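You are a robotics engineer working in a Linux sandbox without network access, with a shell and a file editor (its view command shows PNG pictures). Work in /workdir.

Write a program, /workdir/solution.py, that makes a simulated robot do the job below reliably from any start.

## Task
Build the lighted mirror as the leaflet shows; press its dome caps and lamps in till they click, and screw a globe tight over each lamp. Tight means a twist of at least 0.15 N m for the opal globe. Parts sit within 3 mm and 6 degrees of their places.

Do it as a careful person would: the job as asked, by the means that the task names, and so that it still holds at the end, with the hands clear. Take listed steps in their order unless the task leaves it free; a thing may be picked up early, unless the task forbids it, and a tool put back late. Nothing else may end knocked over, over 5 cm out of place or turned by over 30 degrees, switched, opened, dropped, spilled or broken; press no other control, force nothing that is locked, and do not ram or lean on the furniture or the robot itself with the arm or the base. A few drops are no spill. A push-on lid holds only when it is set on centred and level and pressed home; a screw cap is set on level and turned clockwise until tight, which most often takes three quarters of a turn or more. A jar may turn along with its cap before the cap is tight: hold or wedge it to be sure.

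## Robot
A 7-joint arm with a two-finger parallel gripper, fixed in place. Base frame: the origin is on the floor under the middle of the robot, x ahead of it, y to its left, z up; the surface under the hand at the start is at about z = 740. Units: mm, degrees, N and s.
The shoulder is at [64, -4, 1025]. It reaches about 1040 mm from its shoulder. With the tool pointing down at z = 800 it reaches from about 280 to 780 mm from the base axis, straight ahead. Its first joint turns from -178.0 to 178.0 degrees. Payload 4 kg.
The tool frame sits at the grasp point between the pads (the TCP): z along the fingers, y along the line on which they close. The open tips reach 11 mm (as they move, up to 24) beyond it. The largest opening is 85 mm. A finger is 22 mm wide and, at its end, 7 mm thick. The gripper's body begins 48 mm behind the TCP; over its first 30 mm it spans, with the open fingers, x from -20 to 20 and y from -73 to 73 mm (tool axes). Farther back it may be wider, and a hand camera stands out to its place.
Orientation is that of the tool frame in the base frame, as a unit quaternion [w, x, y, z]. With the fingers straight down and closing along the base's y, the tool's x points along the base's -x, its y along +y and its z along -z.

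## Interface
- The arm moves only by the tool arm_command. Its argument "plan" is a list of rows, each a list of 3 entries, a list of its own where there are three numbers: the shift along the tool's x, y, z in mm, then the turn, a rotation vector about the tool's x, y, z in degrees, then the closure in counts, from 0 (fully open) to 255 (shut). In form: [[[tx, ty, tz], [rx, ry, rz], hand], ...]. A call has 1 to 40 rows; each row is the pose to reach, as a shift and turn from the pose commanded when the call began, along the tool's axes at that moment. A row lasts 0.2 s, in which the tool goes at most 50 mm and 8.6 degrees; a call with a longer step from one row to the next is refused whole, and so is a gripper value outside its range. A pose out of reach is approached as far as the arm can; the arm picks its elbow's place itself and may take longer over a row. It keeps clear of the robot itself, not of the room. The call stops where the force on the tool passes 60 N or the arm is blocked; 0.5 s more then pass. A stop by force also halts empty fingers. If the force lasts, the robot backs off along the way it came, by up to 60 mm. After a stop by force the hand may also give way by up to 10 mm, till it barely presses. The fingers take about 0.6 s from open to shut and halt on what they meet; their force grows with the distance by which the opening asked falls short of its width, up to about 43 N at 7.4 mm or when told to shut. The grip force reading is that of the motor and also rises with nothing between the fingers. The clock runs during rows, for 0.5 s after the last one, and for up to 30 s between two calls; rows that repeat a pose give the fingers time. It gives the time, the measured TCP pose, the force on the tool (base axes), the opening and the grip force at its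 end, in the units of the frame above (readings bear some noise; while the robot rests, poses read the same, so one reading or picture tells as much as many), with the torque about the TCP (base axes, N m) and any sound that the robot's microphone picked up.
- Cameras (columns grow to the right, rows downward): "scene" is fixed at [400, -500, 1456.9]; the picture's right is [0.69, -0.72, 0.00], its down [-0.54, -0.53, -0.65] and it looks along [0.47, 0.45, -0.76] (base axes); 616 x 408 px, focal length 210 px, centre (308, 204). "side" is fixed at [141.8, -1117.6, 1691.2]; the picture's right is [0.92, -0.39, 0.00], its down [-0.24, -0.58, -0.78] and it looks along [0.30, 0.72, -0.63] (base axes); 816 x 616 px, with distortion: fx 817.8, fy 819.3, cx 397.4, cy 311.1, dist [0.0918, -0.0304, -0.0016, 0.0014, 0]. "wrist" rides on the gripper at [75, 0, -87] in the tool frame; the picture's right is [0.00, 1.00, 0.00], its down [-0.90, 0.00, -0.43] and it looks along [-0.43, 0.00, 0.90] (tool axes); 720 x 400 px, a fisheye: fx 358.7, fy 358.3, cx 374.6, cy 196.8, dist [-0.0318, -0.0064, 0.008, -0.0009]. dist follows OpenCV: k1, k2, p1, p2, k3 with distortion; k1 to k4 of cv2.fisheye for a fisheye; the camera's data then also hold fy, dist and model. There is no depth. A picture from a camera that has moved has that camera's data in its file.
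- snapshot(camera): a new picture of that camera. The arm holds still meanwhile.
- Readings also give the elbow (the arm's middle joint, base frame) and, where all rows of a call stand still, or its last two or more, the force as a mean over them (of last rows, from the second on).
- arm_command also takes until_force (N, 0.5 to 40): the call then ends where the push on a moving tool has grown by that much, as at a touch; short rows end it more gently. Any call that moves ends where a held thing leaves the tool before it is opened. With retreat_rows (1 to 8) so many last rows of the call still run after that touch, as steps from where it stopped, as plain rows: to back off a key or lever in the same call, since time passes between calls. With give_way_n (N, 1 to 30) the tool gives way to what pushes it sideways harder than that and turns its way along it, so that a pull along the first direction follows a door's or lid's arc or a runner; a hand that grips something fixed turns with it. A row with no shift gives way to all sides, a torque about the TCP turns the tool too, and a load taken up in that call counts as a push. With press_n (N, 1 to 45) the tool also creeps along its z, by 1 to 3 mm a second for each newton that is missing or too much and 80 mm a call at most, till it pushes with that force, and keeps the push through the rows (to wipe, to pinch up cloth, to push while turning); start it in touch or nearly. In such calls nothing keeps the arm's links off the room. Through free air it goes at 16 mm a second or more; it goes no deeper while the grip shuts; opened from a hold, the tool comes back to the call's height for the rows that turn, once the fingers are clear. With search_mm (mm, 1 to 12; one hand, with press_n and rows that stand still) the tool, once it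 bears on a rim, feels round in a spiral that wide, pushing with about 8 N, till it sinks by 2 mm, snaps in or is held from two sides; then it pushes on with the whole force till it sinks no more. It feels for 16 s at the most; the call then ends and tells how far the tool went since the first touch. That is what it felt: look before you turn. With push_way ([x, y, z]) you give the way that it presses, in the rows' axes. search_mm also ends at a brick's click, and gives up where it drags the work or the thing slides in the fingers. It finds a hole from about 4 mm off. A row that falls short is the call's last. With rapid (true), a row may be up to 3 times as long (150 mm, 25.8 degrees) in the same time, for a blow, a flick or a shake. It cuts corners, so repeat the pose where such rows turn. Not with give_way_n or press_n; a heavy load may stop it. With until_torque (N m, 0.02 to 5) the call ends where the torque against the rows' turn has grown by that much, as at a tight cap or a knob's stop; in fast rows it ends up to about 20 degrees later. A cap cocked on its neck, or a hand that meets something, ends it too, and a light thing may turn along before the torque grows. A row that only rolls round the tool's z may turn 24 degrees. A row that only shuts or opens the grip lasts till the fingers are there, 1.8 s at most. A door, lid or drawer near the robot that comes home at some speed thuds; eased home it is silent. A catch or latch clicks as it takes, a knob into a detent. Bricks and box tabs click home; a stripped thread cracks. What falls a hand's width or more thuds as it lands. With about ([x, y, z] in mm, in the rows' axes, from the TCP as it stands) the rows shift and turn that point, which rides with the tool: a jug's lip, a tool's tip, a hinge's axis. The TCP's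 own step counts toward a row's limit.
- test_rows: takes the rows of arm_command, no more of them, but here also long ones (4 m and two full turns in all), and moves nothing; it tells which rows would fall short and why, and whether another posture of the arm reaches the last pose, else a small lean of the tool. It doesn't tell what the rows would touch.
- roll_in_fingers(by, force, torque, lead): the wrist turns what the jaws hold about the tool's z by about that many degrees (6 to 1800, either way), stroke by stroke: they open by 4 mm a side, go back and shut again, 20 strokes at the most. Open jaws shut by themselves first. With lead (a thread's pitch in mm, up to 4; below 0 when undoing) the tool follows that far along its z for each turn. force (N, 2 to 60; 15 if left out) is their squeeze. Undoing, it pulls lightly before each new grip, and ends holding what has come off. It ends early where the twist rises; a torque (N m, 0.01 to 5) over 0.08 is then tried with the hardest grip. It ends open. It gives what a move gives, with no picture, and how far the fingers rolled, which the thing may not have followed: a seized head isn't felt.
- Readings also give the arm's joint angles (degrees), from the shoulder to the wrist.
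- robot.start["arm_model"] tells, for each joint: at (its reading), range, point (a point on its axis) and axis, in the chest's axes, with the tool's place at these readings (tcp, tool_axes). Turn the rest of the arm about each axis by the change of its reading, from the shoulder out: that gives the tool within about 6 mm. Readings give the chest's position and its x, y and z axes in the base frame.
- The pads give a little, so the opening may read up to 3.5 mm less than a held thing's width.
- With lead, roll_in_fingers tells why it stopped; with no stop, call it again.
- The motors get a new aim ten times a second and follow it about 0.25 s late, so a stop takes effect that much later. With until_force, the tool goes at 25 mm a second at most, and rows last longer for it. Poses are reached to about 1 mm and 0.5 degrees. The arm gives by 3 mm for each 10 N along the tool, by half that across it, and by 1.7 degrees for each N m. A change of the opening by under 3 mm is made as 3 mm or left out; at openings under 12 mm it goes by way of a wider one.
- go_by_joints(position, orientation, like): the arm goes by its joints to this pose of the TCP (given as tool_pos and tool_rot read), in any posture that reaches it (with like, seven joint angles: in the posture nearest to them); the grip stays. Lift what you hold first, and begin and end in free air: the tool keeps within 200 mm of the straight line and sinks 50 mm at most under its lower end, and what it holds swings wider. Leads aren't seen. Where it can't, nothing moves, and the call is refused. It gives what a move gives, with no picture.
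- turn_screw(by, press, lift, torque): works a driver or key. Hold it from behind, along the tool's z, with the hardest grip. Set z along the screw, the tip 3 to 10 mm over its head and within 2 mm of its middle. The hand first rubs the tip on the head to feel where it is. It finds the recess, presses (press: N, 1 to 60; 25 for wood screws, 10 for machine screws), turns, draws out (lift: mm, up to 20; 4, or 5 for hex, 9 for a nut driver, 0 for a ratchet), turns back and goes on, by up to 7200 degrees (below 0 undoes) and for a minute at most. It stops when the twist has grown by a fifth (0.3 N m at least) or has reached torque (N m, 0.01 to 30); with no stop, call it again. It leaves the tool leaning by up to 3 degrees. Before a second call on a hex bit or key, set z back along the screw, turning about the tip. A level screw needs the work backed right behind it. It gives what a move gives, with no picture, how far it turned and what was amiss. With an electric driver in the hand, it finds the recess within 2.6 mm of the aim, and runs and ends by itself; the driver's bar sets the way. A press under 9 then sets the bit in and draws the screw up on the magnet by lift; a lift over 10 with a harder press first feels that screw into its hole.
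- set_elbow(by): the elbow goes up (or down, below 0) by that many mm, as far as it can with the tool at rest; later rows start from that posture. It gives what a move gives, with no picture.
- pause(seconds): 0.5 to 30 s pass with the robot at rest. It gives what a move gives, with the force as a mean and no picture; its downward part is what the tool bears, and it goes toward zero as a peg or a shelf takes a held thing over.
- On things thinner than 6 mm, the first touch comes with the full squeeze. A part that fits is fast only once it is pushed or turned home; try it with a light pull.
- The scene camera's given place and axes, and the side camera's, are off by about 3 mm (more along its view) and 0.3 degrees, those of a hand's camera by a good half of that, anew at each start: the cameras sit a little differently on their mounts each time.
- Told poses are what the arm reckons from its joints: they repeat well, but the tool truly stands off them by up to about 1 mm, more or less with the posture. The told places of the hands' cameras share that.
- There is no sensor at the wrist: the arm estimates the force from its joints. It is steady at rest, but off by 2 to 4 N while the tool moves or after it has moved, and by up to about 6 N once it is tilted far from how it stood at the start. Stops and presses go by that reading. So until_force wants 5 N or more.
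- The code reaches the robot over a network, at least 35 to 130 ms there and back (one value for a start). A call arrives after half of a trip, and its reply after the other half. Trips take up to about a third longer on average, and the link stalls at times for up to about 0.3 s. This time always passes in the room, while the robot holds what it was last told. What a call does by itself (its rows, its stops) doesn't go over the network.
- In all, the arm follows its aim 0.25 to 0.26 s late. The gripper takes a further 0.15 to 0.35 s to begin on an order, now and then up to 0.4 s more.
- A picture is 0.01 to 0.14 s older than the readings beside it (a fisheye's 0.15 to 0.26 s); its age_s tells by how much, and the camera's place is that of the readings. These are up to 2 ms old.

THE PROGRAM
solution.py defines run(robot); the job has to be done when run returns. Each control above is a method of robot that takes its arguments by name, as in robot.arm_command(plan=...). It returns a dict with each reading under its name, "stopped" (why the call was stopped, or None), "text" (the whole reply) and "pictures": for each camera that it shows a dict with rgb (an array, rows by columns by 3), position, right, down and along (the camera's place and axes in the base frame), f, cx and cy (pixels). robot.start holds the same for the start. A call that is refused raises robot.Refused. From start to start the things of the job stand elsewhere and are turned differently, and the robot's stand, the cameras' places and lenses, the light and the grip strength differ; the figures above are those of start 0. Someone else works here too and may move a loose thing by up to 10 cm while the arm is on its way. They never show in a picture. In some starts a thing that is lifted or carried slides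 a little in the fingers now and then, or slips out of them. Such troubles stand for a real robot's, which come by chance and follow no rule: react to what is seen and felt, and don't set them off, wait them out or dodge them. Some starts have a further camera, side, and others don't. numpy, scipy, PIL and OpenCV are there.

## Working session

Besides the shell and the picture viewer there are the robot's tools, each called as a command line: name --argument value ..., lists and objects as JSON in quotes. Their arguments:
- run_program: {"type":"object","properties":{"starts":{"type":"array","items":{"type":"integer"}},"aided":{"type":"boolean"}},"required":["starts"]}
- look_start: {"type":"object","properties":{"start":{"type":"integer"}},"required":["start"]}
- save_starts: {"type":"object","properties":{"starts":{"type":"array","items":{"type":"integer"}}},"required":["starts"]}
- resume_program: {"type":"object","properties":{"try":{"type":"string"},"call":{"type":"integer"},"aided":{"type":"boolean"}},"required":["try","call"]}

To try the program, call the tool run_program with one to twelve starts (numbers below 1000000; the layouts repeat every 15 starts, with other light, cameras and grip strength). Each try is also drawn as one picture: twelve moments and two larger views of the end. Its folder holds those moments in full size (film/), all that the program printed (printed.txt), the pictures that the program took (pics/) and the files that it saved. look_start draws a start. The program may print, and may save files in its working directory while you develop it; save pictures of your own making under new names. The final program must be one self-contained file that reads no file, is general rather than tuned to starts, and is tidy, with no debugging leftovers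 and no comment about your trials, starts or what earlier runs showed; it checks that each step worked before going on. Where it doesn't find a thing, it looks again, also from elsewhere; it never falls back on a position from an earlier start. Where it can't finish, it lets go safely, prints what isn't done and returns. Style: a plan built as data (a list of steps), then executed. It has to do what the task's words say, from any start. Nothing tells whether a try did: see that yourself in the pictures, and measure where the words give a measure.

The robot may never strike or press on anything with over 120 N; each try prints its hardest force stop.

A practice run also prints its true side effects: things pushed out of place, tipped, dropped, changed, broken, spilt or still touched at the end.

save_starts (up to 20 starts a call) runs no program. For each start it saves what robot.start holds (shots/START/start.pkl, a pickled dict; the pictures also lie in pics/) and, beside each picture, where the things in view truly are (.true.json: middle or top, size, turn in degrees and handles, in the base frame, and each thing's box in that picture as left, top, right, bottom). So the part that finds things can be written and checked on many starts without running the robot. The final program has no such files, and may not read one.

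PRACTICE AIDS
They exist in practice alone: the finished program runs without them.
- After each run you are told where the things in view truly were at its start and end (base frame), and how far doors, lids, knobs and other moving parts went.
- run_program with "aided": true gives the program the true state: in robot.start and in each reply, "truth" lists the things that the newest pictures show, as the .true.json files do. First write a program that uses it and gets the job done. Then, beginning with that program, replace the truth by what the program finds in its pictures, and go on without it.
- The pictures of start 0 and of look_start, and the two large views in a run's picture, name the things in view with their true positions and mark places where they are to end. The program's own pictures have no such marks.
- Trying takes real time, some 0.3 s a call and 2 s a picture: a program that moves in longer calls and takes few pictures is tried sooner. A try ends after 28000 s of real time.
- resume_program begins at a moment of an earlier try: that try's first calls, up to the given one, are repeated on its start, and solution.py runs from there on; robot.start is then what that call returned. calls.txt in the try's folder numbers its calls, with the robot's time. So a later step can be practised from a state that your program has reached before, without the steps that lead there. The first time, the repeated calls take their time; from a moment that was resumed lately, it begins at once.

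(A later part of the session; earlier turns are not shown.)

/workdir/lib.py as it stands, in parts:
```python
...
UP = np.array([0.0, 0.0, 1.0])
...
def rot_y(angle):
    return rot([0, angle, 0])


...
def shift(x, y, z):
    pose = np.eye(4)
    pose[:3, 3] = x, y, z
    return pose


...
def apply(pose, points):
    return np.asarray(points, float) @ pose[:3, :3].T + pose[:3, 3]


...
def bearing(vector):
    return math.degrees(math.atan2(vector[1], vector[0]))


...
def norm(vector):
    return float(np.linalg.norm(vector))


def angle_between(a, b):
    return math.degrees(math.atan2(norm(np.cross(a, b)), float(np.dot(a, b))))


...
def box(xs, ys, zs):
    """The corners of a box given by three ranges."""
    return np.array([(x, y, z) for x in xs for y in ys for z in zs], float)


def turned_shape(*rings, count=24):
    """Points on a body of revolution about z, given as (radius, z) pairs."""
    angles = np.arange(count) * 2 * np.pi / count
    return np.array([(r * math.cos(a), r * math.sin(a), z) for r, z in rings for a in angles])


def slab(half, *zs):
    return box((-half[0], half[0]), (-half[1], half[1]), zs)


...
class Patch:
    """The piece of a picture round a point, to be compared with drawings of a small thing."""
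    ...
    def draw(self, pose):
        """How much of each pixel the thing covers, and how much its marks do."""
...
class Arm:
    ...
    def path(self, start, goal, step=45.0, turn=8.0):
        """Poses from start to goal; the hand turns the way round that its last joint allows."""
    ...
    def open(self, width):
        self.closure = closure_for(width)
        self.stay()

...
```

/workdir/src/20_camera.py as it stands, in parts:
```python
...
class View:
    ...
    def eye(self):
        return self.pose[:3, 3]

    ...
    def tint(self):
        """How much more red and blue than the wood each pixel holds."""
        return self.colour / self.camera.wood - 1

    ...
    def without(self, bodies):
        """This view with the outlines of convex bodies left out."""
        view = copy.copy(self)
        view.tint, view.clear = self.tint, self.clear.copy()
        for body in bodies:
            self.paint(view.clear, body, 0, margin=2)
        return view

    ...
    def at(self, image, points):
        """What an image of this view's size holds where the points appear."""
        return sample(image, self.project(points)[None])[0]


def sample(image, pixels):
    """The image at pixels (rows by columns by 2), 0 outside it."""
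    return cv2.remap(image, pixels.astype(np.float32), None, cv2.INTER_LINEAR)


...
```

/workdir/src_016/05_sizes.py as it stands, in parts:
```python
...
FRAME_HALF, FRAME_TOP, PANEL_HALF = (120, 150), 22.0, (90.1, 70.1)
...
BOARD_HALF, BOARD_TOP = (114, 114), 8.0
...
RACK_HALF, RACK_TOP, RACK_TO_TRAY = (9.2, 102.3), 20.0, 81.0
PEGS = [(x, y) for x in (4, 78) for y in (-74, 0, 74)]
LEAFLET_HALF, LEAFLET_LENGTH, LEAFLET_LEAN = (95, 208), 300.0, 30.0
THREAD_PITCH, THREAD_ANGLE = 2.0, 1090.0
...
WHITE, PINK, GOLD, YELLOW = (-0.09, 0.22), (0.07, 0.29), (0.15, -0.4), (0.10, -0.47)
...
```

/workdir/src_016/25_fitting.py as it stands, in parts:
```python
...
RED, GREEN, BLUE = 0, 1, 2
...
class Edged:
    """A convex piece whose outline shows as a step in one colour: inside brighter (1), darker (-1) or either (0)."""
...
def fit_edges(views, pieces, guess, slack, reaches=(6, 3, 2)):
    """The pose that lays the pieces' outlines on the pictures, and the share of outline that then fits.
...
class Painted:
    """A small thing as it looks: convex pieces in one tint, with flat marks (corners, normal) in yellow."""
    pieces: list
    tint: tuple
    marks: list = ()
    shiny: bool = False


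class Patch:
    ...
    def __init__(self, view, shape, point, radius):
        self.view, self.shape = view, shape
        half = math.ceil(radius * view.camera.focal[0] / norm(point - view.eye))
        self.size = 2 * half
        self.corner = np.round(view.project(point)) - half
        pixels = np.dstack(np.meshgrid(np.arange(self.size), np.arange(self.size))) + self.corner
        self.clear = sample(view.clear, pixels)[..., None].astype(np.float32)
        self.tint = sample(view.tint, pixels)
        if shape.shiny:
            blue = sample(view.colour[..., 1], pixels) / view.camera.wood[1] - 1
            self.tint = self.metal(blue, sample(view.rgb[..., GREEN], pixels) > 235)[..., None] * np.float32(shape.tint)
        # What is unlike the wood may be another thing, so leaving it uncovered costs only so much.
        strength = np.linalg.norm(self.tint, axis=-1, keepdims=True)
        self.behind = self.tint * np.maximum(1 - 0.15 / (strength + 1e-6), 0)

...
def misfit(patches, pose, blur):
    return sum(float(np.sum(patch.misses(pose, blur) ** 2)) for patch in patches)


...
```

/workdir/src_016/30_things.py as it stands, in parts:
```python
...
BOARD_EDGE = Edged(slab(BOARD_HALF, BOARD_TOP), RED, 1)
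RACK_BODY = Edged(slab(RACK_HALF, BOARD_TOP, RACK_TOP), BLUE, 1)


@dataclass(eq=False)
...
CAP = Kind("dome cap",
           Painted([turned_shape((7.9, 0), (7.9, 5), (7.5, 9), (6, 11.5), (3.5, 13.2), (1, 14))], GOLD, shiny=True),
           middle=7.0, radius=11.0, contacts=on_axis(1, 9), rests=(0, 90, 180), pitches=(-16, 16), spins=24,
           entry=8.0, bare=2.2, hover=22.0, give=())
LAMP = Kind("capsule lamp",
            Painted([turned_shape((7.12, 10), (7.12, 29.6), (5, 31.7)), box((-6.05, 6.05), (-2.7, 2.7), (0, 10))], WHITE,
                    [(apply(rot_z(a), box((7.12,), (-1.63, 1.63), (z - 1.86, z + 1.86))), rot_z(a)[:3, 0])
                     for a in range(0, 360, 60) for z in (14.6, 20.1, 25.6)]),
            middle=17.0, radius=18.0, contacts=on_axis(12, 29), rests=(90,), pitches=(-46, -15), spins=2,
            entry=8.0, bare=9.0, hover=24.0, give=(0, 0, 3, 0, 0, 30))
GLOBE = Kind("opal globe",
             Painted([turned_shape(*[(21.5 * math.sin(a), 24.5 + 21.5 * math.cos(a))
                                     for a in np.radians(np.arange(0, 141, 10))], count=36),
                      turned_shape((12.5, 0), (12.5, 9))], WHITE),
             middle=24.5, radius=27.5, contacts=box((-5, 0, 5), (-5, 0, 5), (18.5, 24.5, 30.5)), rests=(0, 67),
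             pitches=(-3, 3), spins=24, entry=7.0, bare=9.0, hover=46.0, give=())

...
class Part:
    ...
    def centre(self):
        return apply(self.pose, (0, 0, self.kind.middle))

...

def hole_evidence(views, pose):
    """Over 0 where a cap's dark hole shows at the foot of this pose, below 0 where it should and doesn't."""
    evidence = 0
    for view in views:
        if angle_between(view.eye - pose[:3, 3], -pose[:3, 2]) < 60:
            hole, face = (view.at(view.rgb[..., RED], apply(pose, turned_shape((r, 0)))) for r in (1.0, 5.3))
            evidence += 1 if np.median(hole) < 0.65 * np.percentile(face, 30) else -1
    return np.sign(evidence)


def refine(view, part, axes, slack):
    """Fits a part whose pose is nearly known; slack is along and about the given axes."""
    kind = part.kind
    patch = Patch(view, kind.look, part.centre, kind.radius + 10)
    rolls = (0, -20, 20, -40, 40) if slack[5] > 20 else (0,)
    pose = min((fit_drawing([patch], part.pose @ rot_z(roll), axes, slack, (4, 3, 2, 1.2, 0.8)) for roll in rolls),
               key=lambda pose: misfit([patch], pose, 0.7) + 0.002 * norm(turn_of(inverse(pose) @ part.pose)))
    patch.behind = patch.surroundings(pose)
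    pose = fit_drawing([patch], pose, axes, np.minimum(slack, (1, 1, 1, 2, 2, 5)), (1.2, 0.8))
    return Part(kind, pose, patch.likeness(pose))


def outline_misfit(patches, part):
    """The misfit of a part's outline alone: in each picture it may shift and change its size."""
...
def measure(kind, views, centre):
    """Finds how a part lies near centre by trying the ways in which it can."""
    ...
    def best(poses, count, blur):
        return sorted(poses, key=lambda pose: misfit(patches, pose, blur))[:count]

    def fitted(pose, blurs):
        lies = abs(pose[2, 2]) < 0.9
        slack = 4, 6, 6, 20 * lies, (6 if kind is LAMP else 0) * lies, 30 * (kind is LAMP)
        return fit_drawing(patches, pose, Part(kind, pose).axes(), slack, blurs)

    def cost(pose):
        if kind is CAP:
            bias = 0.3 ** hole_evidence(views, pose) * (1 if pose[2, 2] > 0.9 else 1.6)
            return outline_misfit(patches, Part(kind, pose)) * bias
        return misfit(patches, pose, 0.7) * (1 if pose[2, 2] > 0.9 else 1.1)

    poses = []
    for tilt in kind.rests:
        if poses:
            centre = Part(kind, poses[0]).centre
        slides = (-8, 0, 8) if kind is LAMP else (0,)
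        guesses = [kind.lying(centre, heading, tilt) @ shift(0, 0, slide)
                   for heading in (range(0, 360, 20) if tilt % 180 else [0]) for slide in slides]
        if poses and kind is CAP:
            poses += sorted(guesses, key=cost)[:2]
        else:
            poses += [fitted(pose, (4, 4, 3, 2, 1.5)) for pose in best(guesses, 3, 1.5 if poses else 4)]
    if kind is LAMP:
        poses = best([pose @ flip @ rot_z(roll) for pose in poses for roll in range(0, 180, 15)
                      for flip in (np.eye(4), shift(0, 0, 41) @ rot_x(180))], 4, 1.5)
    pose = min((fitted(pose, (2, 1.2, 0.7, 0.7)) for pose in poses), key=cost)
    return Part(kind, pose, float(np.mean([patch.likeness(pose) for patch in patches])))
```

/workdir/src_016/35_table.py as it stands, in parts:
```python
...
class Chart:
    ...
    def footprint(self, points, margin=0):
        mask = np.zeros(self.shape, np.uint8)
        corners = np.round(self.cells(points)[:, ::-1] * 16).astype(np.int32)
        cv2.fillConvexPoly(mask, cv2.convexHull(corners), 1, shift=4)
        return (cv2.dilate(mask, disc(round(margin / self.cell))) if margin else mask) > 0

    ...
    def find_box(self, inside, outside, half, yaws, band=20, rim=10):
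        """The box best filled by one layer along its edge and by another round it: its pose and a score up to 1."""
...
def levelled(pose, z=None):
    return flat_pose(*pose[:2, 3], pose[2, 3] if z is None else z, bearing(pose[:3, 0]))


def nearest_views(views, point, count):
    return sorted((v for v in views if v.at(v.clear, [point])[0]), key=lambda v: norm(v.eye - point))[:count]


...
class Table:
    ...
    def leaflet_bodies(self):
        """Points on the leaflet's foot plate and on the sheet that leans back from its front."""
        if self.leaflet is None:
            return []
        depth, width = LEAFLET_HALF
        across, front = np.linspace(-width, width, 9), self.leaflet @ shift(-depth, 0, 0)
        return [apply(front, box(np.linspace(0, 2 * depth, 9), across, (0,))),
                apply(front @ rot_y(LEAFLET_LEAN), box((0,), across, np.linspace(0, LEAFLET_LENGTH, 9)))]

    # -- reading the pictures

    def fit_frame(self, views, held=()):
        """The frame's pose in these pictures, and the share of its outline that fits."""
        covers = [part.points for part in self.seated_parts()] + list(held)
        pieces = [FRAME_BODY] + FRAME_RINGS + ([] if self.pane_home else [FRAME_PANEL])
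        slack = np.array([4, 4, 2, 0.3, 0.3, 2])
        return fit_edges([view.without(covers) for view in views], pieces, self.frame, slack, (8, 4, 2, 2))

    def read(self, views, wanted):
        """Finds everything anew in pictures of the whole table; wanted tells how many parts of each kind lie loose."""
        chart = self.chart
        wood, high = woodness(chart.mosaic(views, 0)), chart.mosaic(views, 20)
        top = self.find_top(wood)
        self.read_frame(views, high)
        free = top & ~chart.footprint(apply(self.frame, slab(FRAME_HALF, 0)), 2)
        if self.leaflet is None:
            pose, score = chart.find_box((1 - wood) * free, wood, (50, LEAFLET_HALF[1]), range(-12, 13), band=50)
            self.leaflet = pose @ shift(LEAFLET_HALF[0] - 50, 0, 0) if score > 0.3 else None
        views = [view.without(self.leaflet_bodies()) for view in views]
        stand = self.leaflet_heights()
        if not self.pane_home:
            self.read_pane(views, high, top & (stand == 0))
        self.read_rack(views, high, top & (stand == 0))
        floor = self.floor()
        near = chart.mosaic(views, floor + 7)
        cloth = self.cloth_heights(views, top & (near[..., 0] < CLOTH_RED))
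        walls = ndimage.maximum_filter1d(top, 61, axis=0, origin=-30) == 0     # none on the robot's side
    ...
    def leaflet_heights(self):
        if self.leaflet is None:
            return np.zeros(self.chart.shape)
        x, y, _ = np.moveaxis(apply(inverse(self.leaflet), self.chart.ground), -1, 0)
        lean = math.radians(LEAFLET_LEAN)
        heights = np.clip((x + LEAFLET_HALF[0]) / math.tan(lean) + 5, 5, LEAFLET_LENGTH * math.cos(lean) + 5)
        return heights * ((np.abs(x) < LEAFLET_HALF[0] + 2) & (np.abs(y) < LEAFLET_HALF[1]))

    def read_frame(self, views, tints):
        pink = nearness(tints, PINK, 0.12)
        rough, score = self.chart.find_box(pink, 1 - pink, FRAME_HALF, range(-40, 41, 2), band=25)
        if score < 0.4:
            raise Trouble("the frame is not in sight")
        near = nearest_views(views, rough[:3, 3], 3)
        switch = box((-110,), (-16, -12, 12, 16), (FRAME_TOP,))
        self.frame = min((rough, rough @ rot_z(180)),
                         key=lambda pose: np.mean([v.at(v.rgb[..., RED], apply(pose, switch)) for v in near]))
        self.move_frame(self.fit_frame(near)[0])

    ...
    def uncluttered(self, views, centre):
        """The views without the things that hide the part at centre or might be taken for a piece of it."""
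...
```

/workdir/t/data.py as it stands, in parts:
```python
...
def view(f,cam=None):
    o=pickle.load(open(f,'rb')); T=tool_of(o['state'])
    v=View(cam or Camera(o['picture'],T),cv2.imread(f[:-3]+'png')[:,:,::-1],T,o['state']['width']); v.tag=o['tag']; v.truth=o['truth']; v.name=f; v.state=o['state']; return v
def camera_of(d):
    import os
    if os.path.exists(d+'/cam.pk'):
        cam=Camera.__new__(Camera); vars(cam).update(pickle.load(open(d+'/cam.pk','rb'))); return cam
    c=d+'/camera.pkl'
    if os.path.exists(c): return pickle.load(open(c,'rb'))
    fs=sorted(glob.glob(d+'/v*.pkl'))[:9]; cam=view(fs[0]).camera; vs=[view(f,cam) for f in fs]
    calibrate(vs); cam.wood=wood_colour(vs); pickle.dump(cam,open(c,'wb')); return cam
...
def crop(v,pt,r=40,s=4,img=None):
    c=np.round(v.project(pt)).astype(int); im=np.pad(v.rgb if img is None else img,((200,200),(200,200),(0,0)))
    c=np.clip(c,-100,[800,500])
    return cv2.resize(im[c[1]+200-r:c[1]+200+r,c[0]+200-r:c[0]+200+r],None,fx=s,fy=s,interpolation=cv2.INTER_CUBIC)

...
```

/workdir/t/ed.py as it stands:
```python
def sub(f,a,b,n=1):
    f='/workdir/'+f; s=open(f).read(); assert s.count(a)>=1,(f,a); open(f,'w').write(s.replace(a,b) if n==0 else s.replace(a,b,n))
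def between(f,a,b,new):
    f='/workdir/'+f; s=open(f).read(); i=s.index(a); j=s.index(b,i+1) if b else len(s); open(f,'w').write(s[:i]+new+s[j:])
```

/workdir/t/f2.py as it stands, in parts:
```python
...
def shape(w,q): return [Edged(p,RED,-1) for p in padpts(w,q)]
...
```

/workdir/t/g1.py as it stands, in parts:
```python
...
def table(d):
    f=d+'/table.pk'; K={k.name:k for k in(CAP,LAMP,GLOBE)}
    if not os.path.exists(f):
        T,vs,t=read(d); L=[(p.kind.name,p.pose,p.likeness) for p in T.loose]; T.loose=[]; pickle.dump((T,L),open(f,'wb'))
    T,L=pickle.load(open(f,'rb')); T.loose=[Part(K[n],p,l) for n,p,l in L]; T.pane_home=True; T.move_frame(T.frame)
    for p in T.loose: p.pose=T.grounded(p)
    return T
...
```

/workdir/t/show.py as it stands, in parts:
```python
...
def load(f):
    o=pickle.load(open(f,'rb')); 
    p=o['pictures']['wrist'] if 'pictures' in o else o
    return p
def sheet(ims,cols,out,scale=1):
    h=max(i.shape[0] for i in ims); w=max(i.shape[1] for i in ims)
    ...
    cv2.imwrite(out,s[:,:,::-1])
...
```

View /workdir/v/a.png

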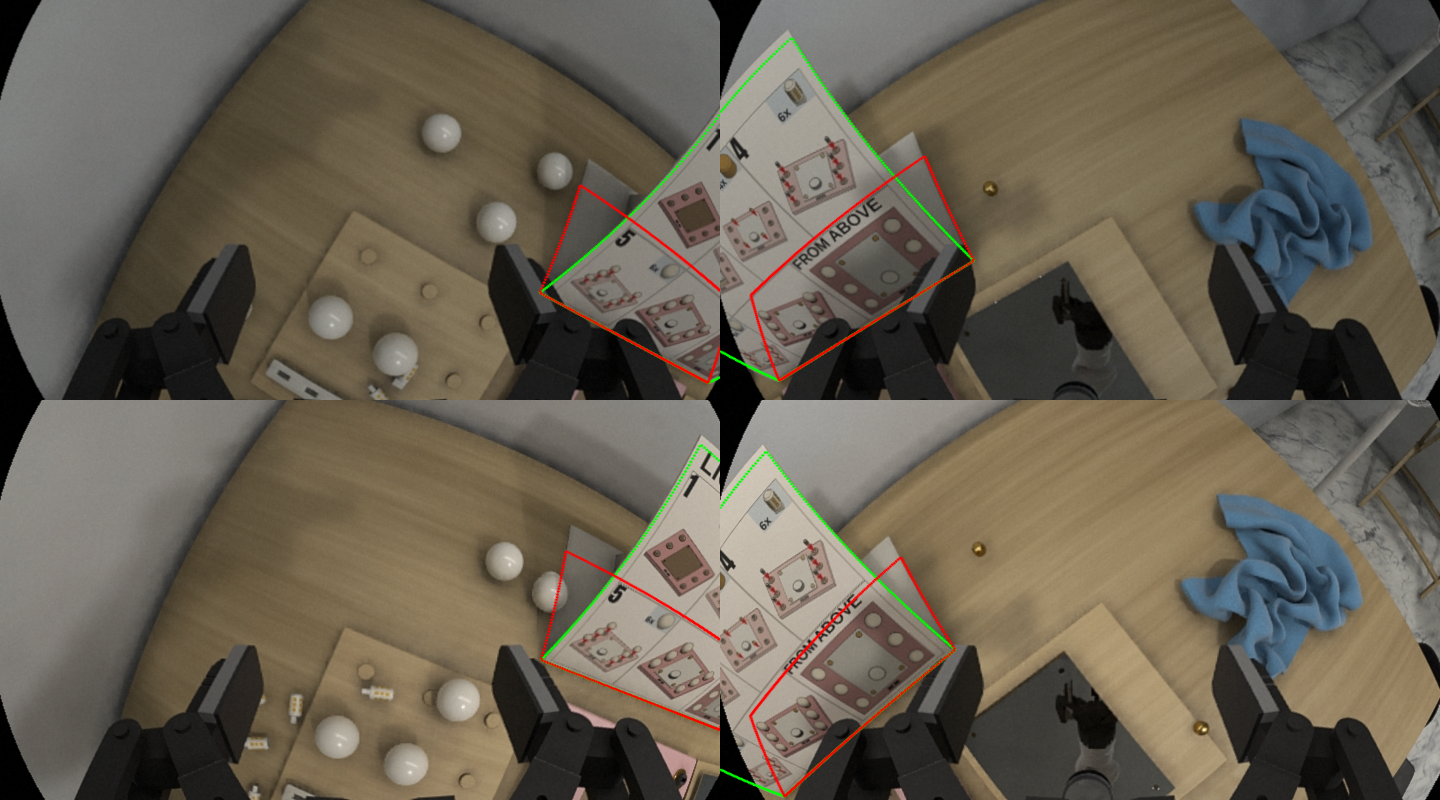

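```bash
cd /workdir && python3 - <<'E'
import sys; sys.path.insert(0,'t')
from ed import *
f='src/05_sizes.py'
sub(f,"LEAFLET_HALF, LEAFLET_LENGTH, LEAFLET_LEAN = (95, 208), 300.0, 30.0","LEAFLET_HALF, LEAFLET_FOOT, LEAFLET_LENGTH, LEAFLET_LEAN = 210.0, 192.0, 303.0, 28.0")
f='src/30_things.py'
sub(f,"RACK_BODY = Edged(slab(RACK_HALF, BOARD_TOP, RACK_TOP), BLUE, 1)\n","""RACK_BODY = Edged(slab(RACK_HALF, BOARD_TOP, RACK_TOP), BLUE, 1)
LEAFLET_SHEET = Edged(apply(rot_y(LEAFLET_LEAN), box((0,), (-LEAFLET_HALF, LEAFLET_HALF), (0, LEAFLET_LENGTH))), BLUE, 1)
""")
sub(f,"turned_shape((12.5, 0), (12.5, 9))], WHITE),","turned_shape((12.5, 0), (12.5, 9))], WHITE, [(turned_shape((10, 0)), -UP)], hollow=True),")
sub(f,"""             middle=24.5, radius=27.5, contacts=box((-5, 0, 5), (-5, 0, 5), (18.5, 24.5, 30.5)), rests=(0, 67),
             pitches=(-3, 3), spins=24,""","""             middle=24.5, radius=27.5, contacts=box((-5, 0, 5), (-5, 0, 5), (18.5, 24.5, 30.5)),
             rests=(0, 67, 105, 150), pitches=(-3, 3), spins=24,""")
sub(f,"""        lies = abs(pose[2, 2]) < 0.9
        slack = 4, 6, 6, 20 * lies, (6 if kind is LAMP else 0) * lies, 30 * (kind is LAMP)
""","""        lies = pose[2, 2] < 0.9 and (kind is GLOBE or pose[2, 2] > -0.9)
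        slack = 4, 6, 6, 20 * lies, {CAP: 0, LAMP: 6, GLOBE: 20}[kind] * lies, 30 * (kind is LAMP)
""")
sub(f,"""            poses += [fitted(pose, (4, 4, 3, 2, 1.5)) for pose in best(guesses, 3, 1.5 if poses else 4)]
""","""            likely = best(guesses, 1 if kind is GLOBE else 3, 1.5 if poses else 4)
            poses += [fitted(pose, (4, 4, 3, 2, 1.5)) for pose in likely]
""")
f='src/25_fitting.py'
sub(f,"""    shiny: bool = False
""","""    shiny: bool = False
    hollow: bool = False    # its marks are dark holes
""")
sub(f,"""        # What is unlike the wood""","""        if shape.hollow:
            green = sample(view.light, pixels)
            body = np.percentile(green[half // 2:-half // 2, half // 2:-half // 2], 85) + 1e-6
            dark = np.clip((0.5 - green / body) / 0.15, 0, 1) * (self.tint[..., 1] > 0.08)
            self.tint += dark[..., None].astype(np.float32) * (np.float32(YELLOW) - self.tint)
        # What is unlike the wood""")
f='src/35_table.py'
between(f,"        depth, width = LEAFLET_HALF\n","\n    # -- reading the pictures","""        across = np.linspace(-LEAFLET_HALF, LEAFLET_HALF, 9)
        return [apply(self.leaflet, box(np.linspace(0, LEAFLET_FOOT, 9), across, (0,))),
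                apply(self.leaflet @ rot_y(LEAFLET_LEAN), box((0,), across, np.linspace(0, LEAFLET_LENGTH, 9)))]
""")
between(f,"        free = top & ~chart.footprint(apply(self.frame","        views = [view.without(self.leaflet_bodies())","""        self.read_leaflet(views, wood, top & ~chart.footprint(apply(self.frame, slab(FRAME_HALF, 0)), 2))
""")
between(f,"        heights = np.clip((x + LEAFLET_HALF[0])","\n    def read_frame","""        heights = np.clip(x / math.tan(lean) + 5, 5, LEAFLET_LENGTH * math.cos(lean) + 5)
        return heights * ((x > -2) & (x < LEAFLET_FOOT) & (np.abs(y) < LEAFLET_HALF + 2))

    def read_leaflet(self, views, wood, region):
        \"\"\"Finds the middle of the leaflet's front edge; x points back from there.\"\"\"
        rough, score = self.chart.find_box((1 - wood) * region, wood, (50, LEAFLET_HALF), range(-12, 13), band=50)
        if score > 0.3:
            near = nearest_views([view for view in views if view.eye[2] > self.chart.level + 290], rough[:3, 3], 6)
            pose, _ = max((fit_edges(near, [LEAFLET_SHEET], rough @ shift(-50, y, 0),
                                     np.array([9, 9, 0.1, 0.02, 0.5, 3]), (9, 5, 3, 2)) for y in range(-36, 37, 12)),
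                          key=lambda result: result[1])
            self.leaflet = levelled(pose, self.chart.level)
""")
E
./mk.sh; rm runs/*/table.pk; cat > t/g2.py <<'E'
# globe inspections offline
from t.g1 import *
for d in sys.argv[1:]:
    d='runs/'+d; T=table(d); cam=camera_of(d); fs=sorted(glob.glob(d+'/v*.pkl')); tags=[pickle.load(open(f,'rb'))['tag'] for f in fs]; i=0; T.loose=[]
    print(d,'leaflet',T.leaflet[:3,3].round(),round(bearing(T.leaflet[:3,0]),1))
    while i<len(fs)-1:
        if tags[i].startswith('part globe') and tags[i+1]==tags[i]:
            vs=[view(f,cam) for f in fs[i:i+2]]; c=np.array(tags[i].split()[2:],float); t=time.time()
            p=measure(GLOBE,T.uncluttered(vs,c),c); ts=[x for x in vs[1].truth+vs[0].truth if 'globe' in x['name'] and norm(x['centre']-c)<20]
            print('  ',fs[i][-8:-4],p.centre.round(1),'tilt %d head %d like %.2f'%(p.tilt,bearing(p.pose[:3,2]),p.likeness),ts and (ts[0]['tilt'],ts[0]['yaw']),'%.1fs'%(time.time()-t)); i+=2
        else: i+=1
E
timeout 550 python3 -m t.g2 016_start13 016_start14 015_start5
```

```text
runs/016_start13 leaflet [ 755. -112.  740.] 4.7
   0623 [605.1 264.2 774.5] tilt 0 head 0 like 0.98 (0, -90.0) 0.9s
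   0676 [491.1  99.3 773.8] tilt 0 head 0 like 0.99 [] 1.1s
   0728 [604.9 190.3 773.9] tilt 0 head 0 like 0.98 (0, -90.0) 1.0s
   0782 [585.  355.  766.6] tilt 0 head 0 like 0.97 (0, -78.0) 1.0s
   0837 [682.1 141.2 773.8] tilt 0 head 0 like 0.98 (0, -81.0) 1.0s
   0892 [767.3 208.3 763.4] tilt 0 head 0 like 0.74 [] 1.0s
   0956 [ 423.2 -350.7  763.1] tilt 144 head 2 like 0.75 [] 1.0s
   1019 [ 408.9 -346.4  762.7] tilt 143 head -18 like 0.67 [] 1.0s
   1083 [ 405.9 -348.2  761.5] tilt 147 head -16 like 0.80 [] 1.1s
   1157 [ 404.3 -306.1  761.1] tilt 145 head 75 like 0.75 [] 1.0s
   1226 [ 322.8 -351.3  761.8] tilt 143 head -117 like 0.68 [] 1.0s
   1292 [ 363.3 -385.   761.5] tilt 145 head 80 like 0.71 [] 1.1s
   1357 [ 323.2 -310.2  762. ] tilt 150 head -150 like 0.85 [] 1.1s
runs/016_start14 leaflet [ 767. -133.  740.] 0.7
   0534 [605.6 189.  774.1] tilt 0 head 0 like 0.98 (0, -90.0) 0.9s
   0586 [605.9 262.9 773.6] tilt 0 head 0 like 0.98 (0, -90.0) 0.9s
   0638 [355.5 228.7 766.1] tilt 0 head 0 like 0.97 [] 0.9s
   0691 [685.3 165.2 773.5] tilt 0 head 0 like 0.98 [] 0.9s
   0745 [849.2 164.  765.9] tilt 0 head 0 like 1.00 (0, -30.0) 0.9s
   0771 [ 428.  -335.7  766.1] tilt 0 head 0 like 0.98 (0, 60.0) 0.8s
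   0826 [836.6  97.9 766.3] tilt 58 head 179 like 0.50 (67, 27.0) 0.8s
   0883 [836.3  97.3 767.4] tilt 59 head 179 like 0.50 (67, 27.0) 0.8s
   0894 [827.4  98.6 765.6] tilt 71 head 166 like 0.99 (90, 79.0) 0.8s
   0905 [829.8 110.5 765. ] tilt 106 head 177 like 0.99 (90, 78.0) 0.8s
   0953 [943.6  60.8 767.7] tilt 114 head 94 like 0.77 [] 0.6s
   1000 [828.9 111.5 765.8] tilt 78 head 167 like 0.98 (90, 78.0) 0.9s
   1026 [ 417.5 -336.3  764.1] tilt 90 head -107 like 0.97 (90, 164.0) 0.8s
   1094 [ 427.9 -335.9  764.4] tilt 79 head -75 like 0.98 (90, -166.0) 0.9s
   1115 [ 335.6 -413.8  765.8] tilt 0 head 0 like 1.00 (0, -70.0) 0.8s
runs/015_start5 leaflet [ 532. -558.  740.] -47.9
   0358 [ 632.8 -222.5  774. ] tilt 0 head 0 like 0.98 (0, -135.0) 0.8s
   0405 [ 596.1 -299.6  774.5] tilt 0 head 0 like 0.98 (0, -64.0) 0.8s
   0452 [ 685.4 -170.6  773.9] tilt 0 head 0 like 1.00 (0, -135.0) 0.8s
   0507 [723.7 -56.6 766.5] tilt 0 head 0 like 1.00 [] 0.8s
   0558 [ 737.7 -371.   765.8] tilt 0 head 0 like 0.99 [] 0.8s
   0578 [ 125.3 -469.3  766.4] tilt 0 head 0 like 0.99 [] 0.8s
   0633 [ 865.1 -118.6  764. ] tilt 50 head -158 like 0.97 (67, -73.0) 0.8s
   0685 [ 124.4 -469.8  766.3] tilt 0 head 0 like 0.99 (0, -146.0) 0.8s
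```

```bash
cd /workdir && cat > t/g3.py <<'E'
from t.g1 import *
ims=[]
for a in sys.argv[1:]:
    d,n=a.split(','); d='runs/'+d; T=table(d); T.loose=[]; cam=camera_of(d); fs=sorted(glob.glob(d+'/v*.pkl')); i=fs.index(d+'/v%04d.pkl'%int(n))
    vs=[view(f,cam) for f in fs[i:i+2]]; c=np.array(vs[0].tag.split()[2:],float); us=T.uncluttered(vs,c); p=measure(GLOBE,us,c); print(a,round(p.tilt),round(p.likeness,2))
    for u in us:
        P=Patch(u,GLOBE.look,c,GLOBE.radius+12); cov,mk=P.draw(p.pose); R=lambda x:cv2.resize(x,(170,170),interpolation=cv2.INTER_LINEAR)
        t=(np.clip(.5+P.tint[...,1:]*np.ones(3),0,1)*255*P.clear).astype(np.uint8); t=R(t)
        for m,col in((cov,(0,255,0)),(mk,(255,0,0))): cv2.drawContours(t,cv2.findContours((R(m)>.5).astype(np.uint8),1,2)[0],-1,col,1)
        ims+=[R(crop(u,c,P.size//2,1)),t]
sheet(ims,8,'v/a.png')
E
timeout 300 python3 -m t.g3 016_start13,892 016_start13,956 016_start13,1019 016_start13,1226 016_start14,1026 016_start14,1094 015_start5,633 016_start14,826
```

```text
016_start13,892 0 0.74
016_start13,956 144 0.75
016_start13,1019 143 0.67
016_start13,1226 143 0.68
016_start14,1026 90 0.97
016_start14,1094 80 0.98
015_start5,633 51 0.97
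016_start14,826 59 0.5
```

View /workdir/v/a.png

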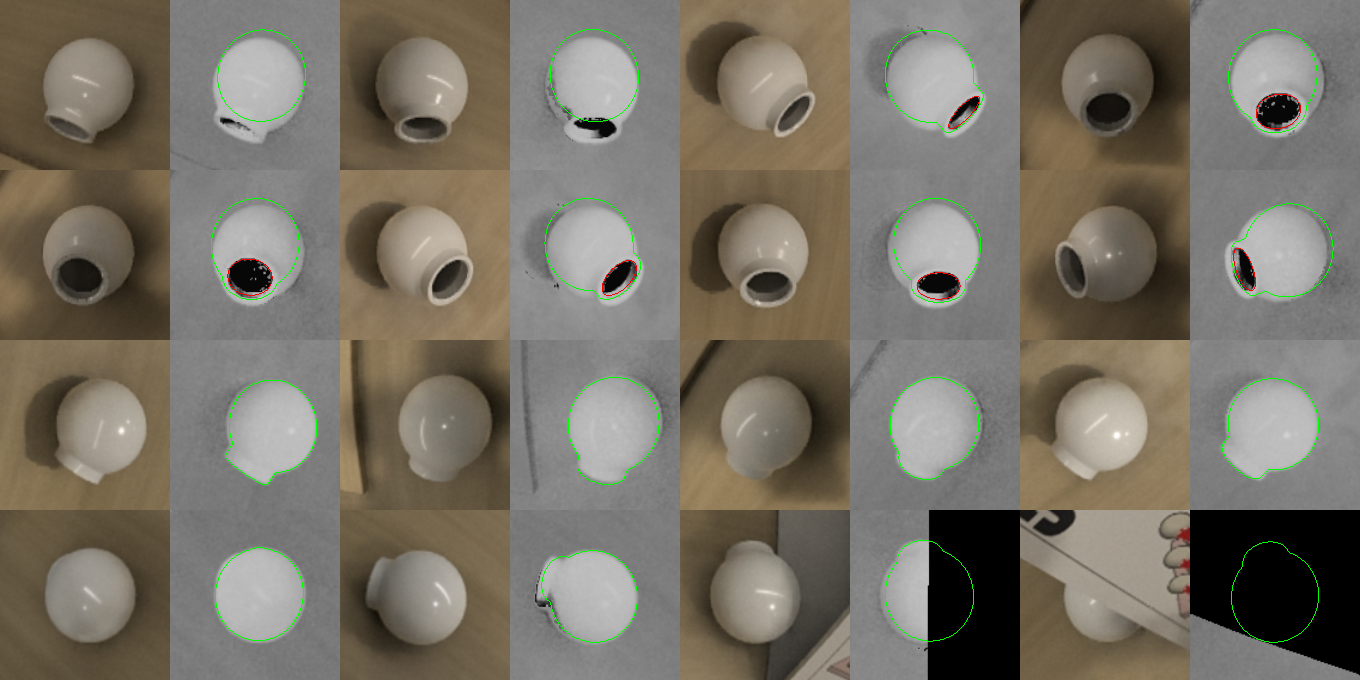

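```bash
cd /workdir && python3 - <<'E'
import sys; sys.path.insert(0,'t')
from ed import *
f='src/25_fitting.py'
sub(f,"""    hollow: bool = False    # its marks are dark holes
""","")
between(f,"        if shape.hollow:","        # What is unlike the wood","")
f='src/30_things.py'
sub(f,", WHITE, [(turned_shape((10, 0)), -UP)], hollow=True),",", WHITE),")
between(f,"def hole_evidence(","def refine(",'''def hole_evidence(views, part):
    """Over 0 where the dark hole shows at the foot of a cap or globe, below 0 where it should and doesn't."""
    rings = ((1.0, 0), (5.3, 0)) if part.kind is CAP else ((3.0, 0), (15.0, 30))
    evidence = 0
    for view in views:
        if angle_between(view.eye - part.pose[:3, 3], -part.pose[:3, 2]) < 60:
            hole, body = (view.at(view.rgb[..., RED], apply(part.pose, turned_shape(ring))) for ring in rings)
            evidence += 1 if np.median(hole) < 0.65 * np.percentile(body, 35) else -1
    return np.sign(evidence)


''')
between(f,"    def cost(pose):","    poses = []",'''    def cost(pose):
        part, lies = Part(kind, pose), pose[2, 2] < 0.9
        bias = 1 if kind is LAMP else 0.3 ** hole_evidence(views, part)
        if kind is CAP:
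            return outline_misfit(patches, part) * bias * 1.6 ** lies
        return misfit(patches, pose, 0.7) * bias * 1.1 ** lies

''')
sub(f,"""            likely = best(guesses, 1 if kind is GLOBE else 3, 1.5 if poses else 4)
            poses += [fitted(pose, (4, 4, 3, 2, 1.5)) for pose in likely]
""","""            poses += [fitted(pose, (4, 4, 3, 2, 1.5)) for pose in best(guesses, 3, 1.5 if poses else 4)]
""")
E
./mk.sh; timeout 550 python3 -m t.g2 016_start13 016_start14 015_start5 | grep -v "tilt 0 head 0 like \(0.9[6-9]\|1.00\)"; timeout 200 python3 -m t.c10 | awk '{d=$3-$4; if (d>10||d<-10||$5<0.8) print}'
```

```text
runs/016_start13 leaflet [ 755. -112.  740.] 4.7
   0892 [763.1 208.  763.8] tilt 111 head 2 like 0.99 [] 2.4s
   0956 [ 419.8 -350.   764.2] tilt 150 head 13 like 0.95 [] 2.4s
   1019 [ 404.9 -344.7  764.2] tilt 150 head -15 like 0.98 [] 2.4s
   1083 [ 403.6 -347.8  762.7] tilt 151 head -15 like 0.98 [] 2.7s
   1157 [ 403.4 -308.9  764.1] tilt 159 head 84 like 0.93 [] 2.4s
   1226 [ 324.4 -347.9  762.9] tilt 152 head -122 like 0.98 [] 2.6s
   1292 [ 363.5 -388.3  763.4] tilt 152 head 76 like 0.99 [] 2.4s
   1357 [ 323.6 -308.8  763.4] tilt 148 head -154 like 0.99 [] 2.6s
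runs/016_start14 leaflet [ 767. -133.  740.] 0.7
   0826 [836.6  97.8 766.3] tilt 58 head 179 like 0.50 (67, 27.0) 2.6s
   0883 [836.3  97.1 767.1] tilt 59 head -178 like 0.50 (67, 27.0) 2.5s
   0894 [827.4  98.6 765.6] tilt 71 head 166 like 0.99 (90, 79.0) 2.4s
   0905 [829.8 110.6 764.8] tilt 70 head 166 like 1.00 (90, 78.0) 2.4s
   0953 [941.3  61.4 770.6] tilt 100 head 106 like 0.78 [] 1.7s
   1000 [828.9 111.2 765.8] tilt 79 head 169 like 0.99 (90, 78.0) 2.7s
   1026 [ 417.5 -336.4  764.2] tilt 87 head -107 like 0.97 (90, 164.0) 2.6s
   1094 [ 427.9 -335.9  764.3] tilt 80 head -75 like 0.98 (90, -166.0) 2.9s
runs/015_start5 leaflet [ 532. -558.  740.] -47.9
   0633 [ 865.1 -118.4  763.6] tilt 64 head -133 like 1.00 (67, -73.0) 2.2s
_start1 0109.pkl 0 0 0.75 [ 1.5 -1.3 -3. ] -24 0.6s
_start1 0280.pkl 0 0 0.75 [ 1.3 -1.8 -2.9] -24 0.5s
_start1 0548.pkl 0 0 0.75 [ 1.5 -2.  -3. ] -24 0.5s
```

```bash
cd /workdir && ls && wc -l src/*.py
```

```text
__pycache__
lib.py
mk.sh
pics
runs
shots
solution.py
src
src_015
src_016
start0
t
v
   19 src/00_head.py
   27 src/05_sizes.py
  124 src/10_geometry.py
   49 src/15_hand.py
  110 src/20_camera.py
  188 src/25_fitting.py
  170 src/30_things.py
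  373 src/35_table.py
  235 src/50_arm.py
  277 src/55_planner.py
  412 src/60_job.py
 1984 total
```

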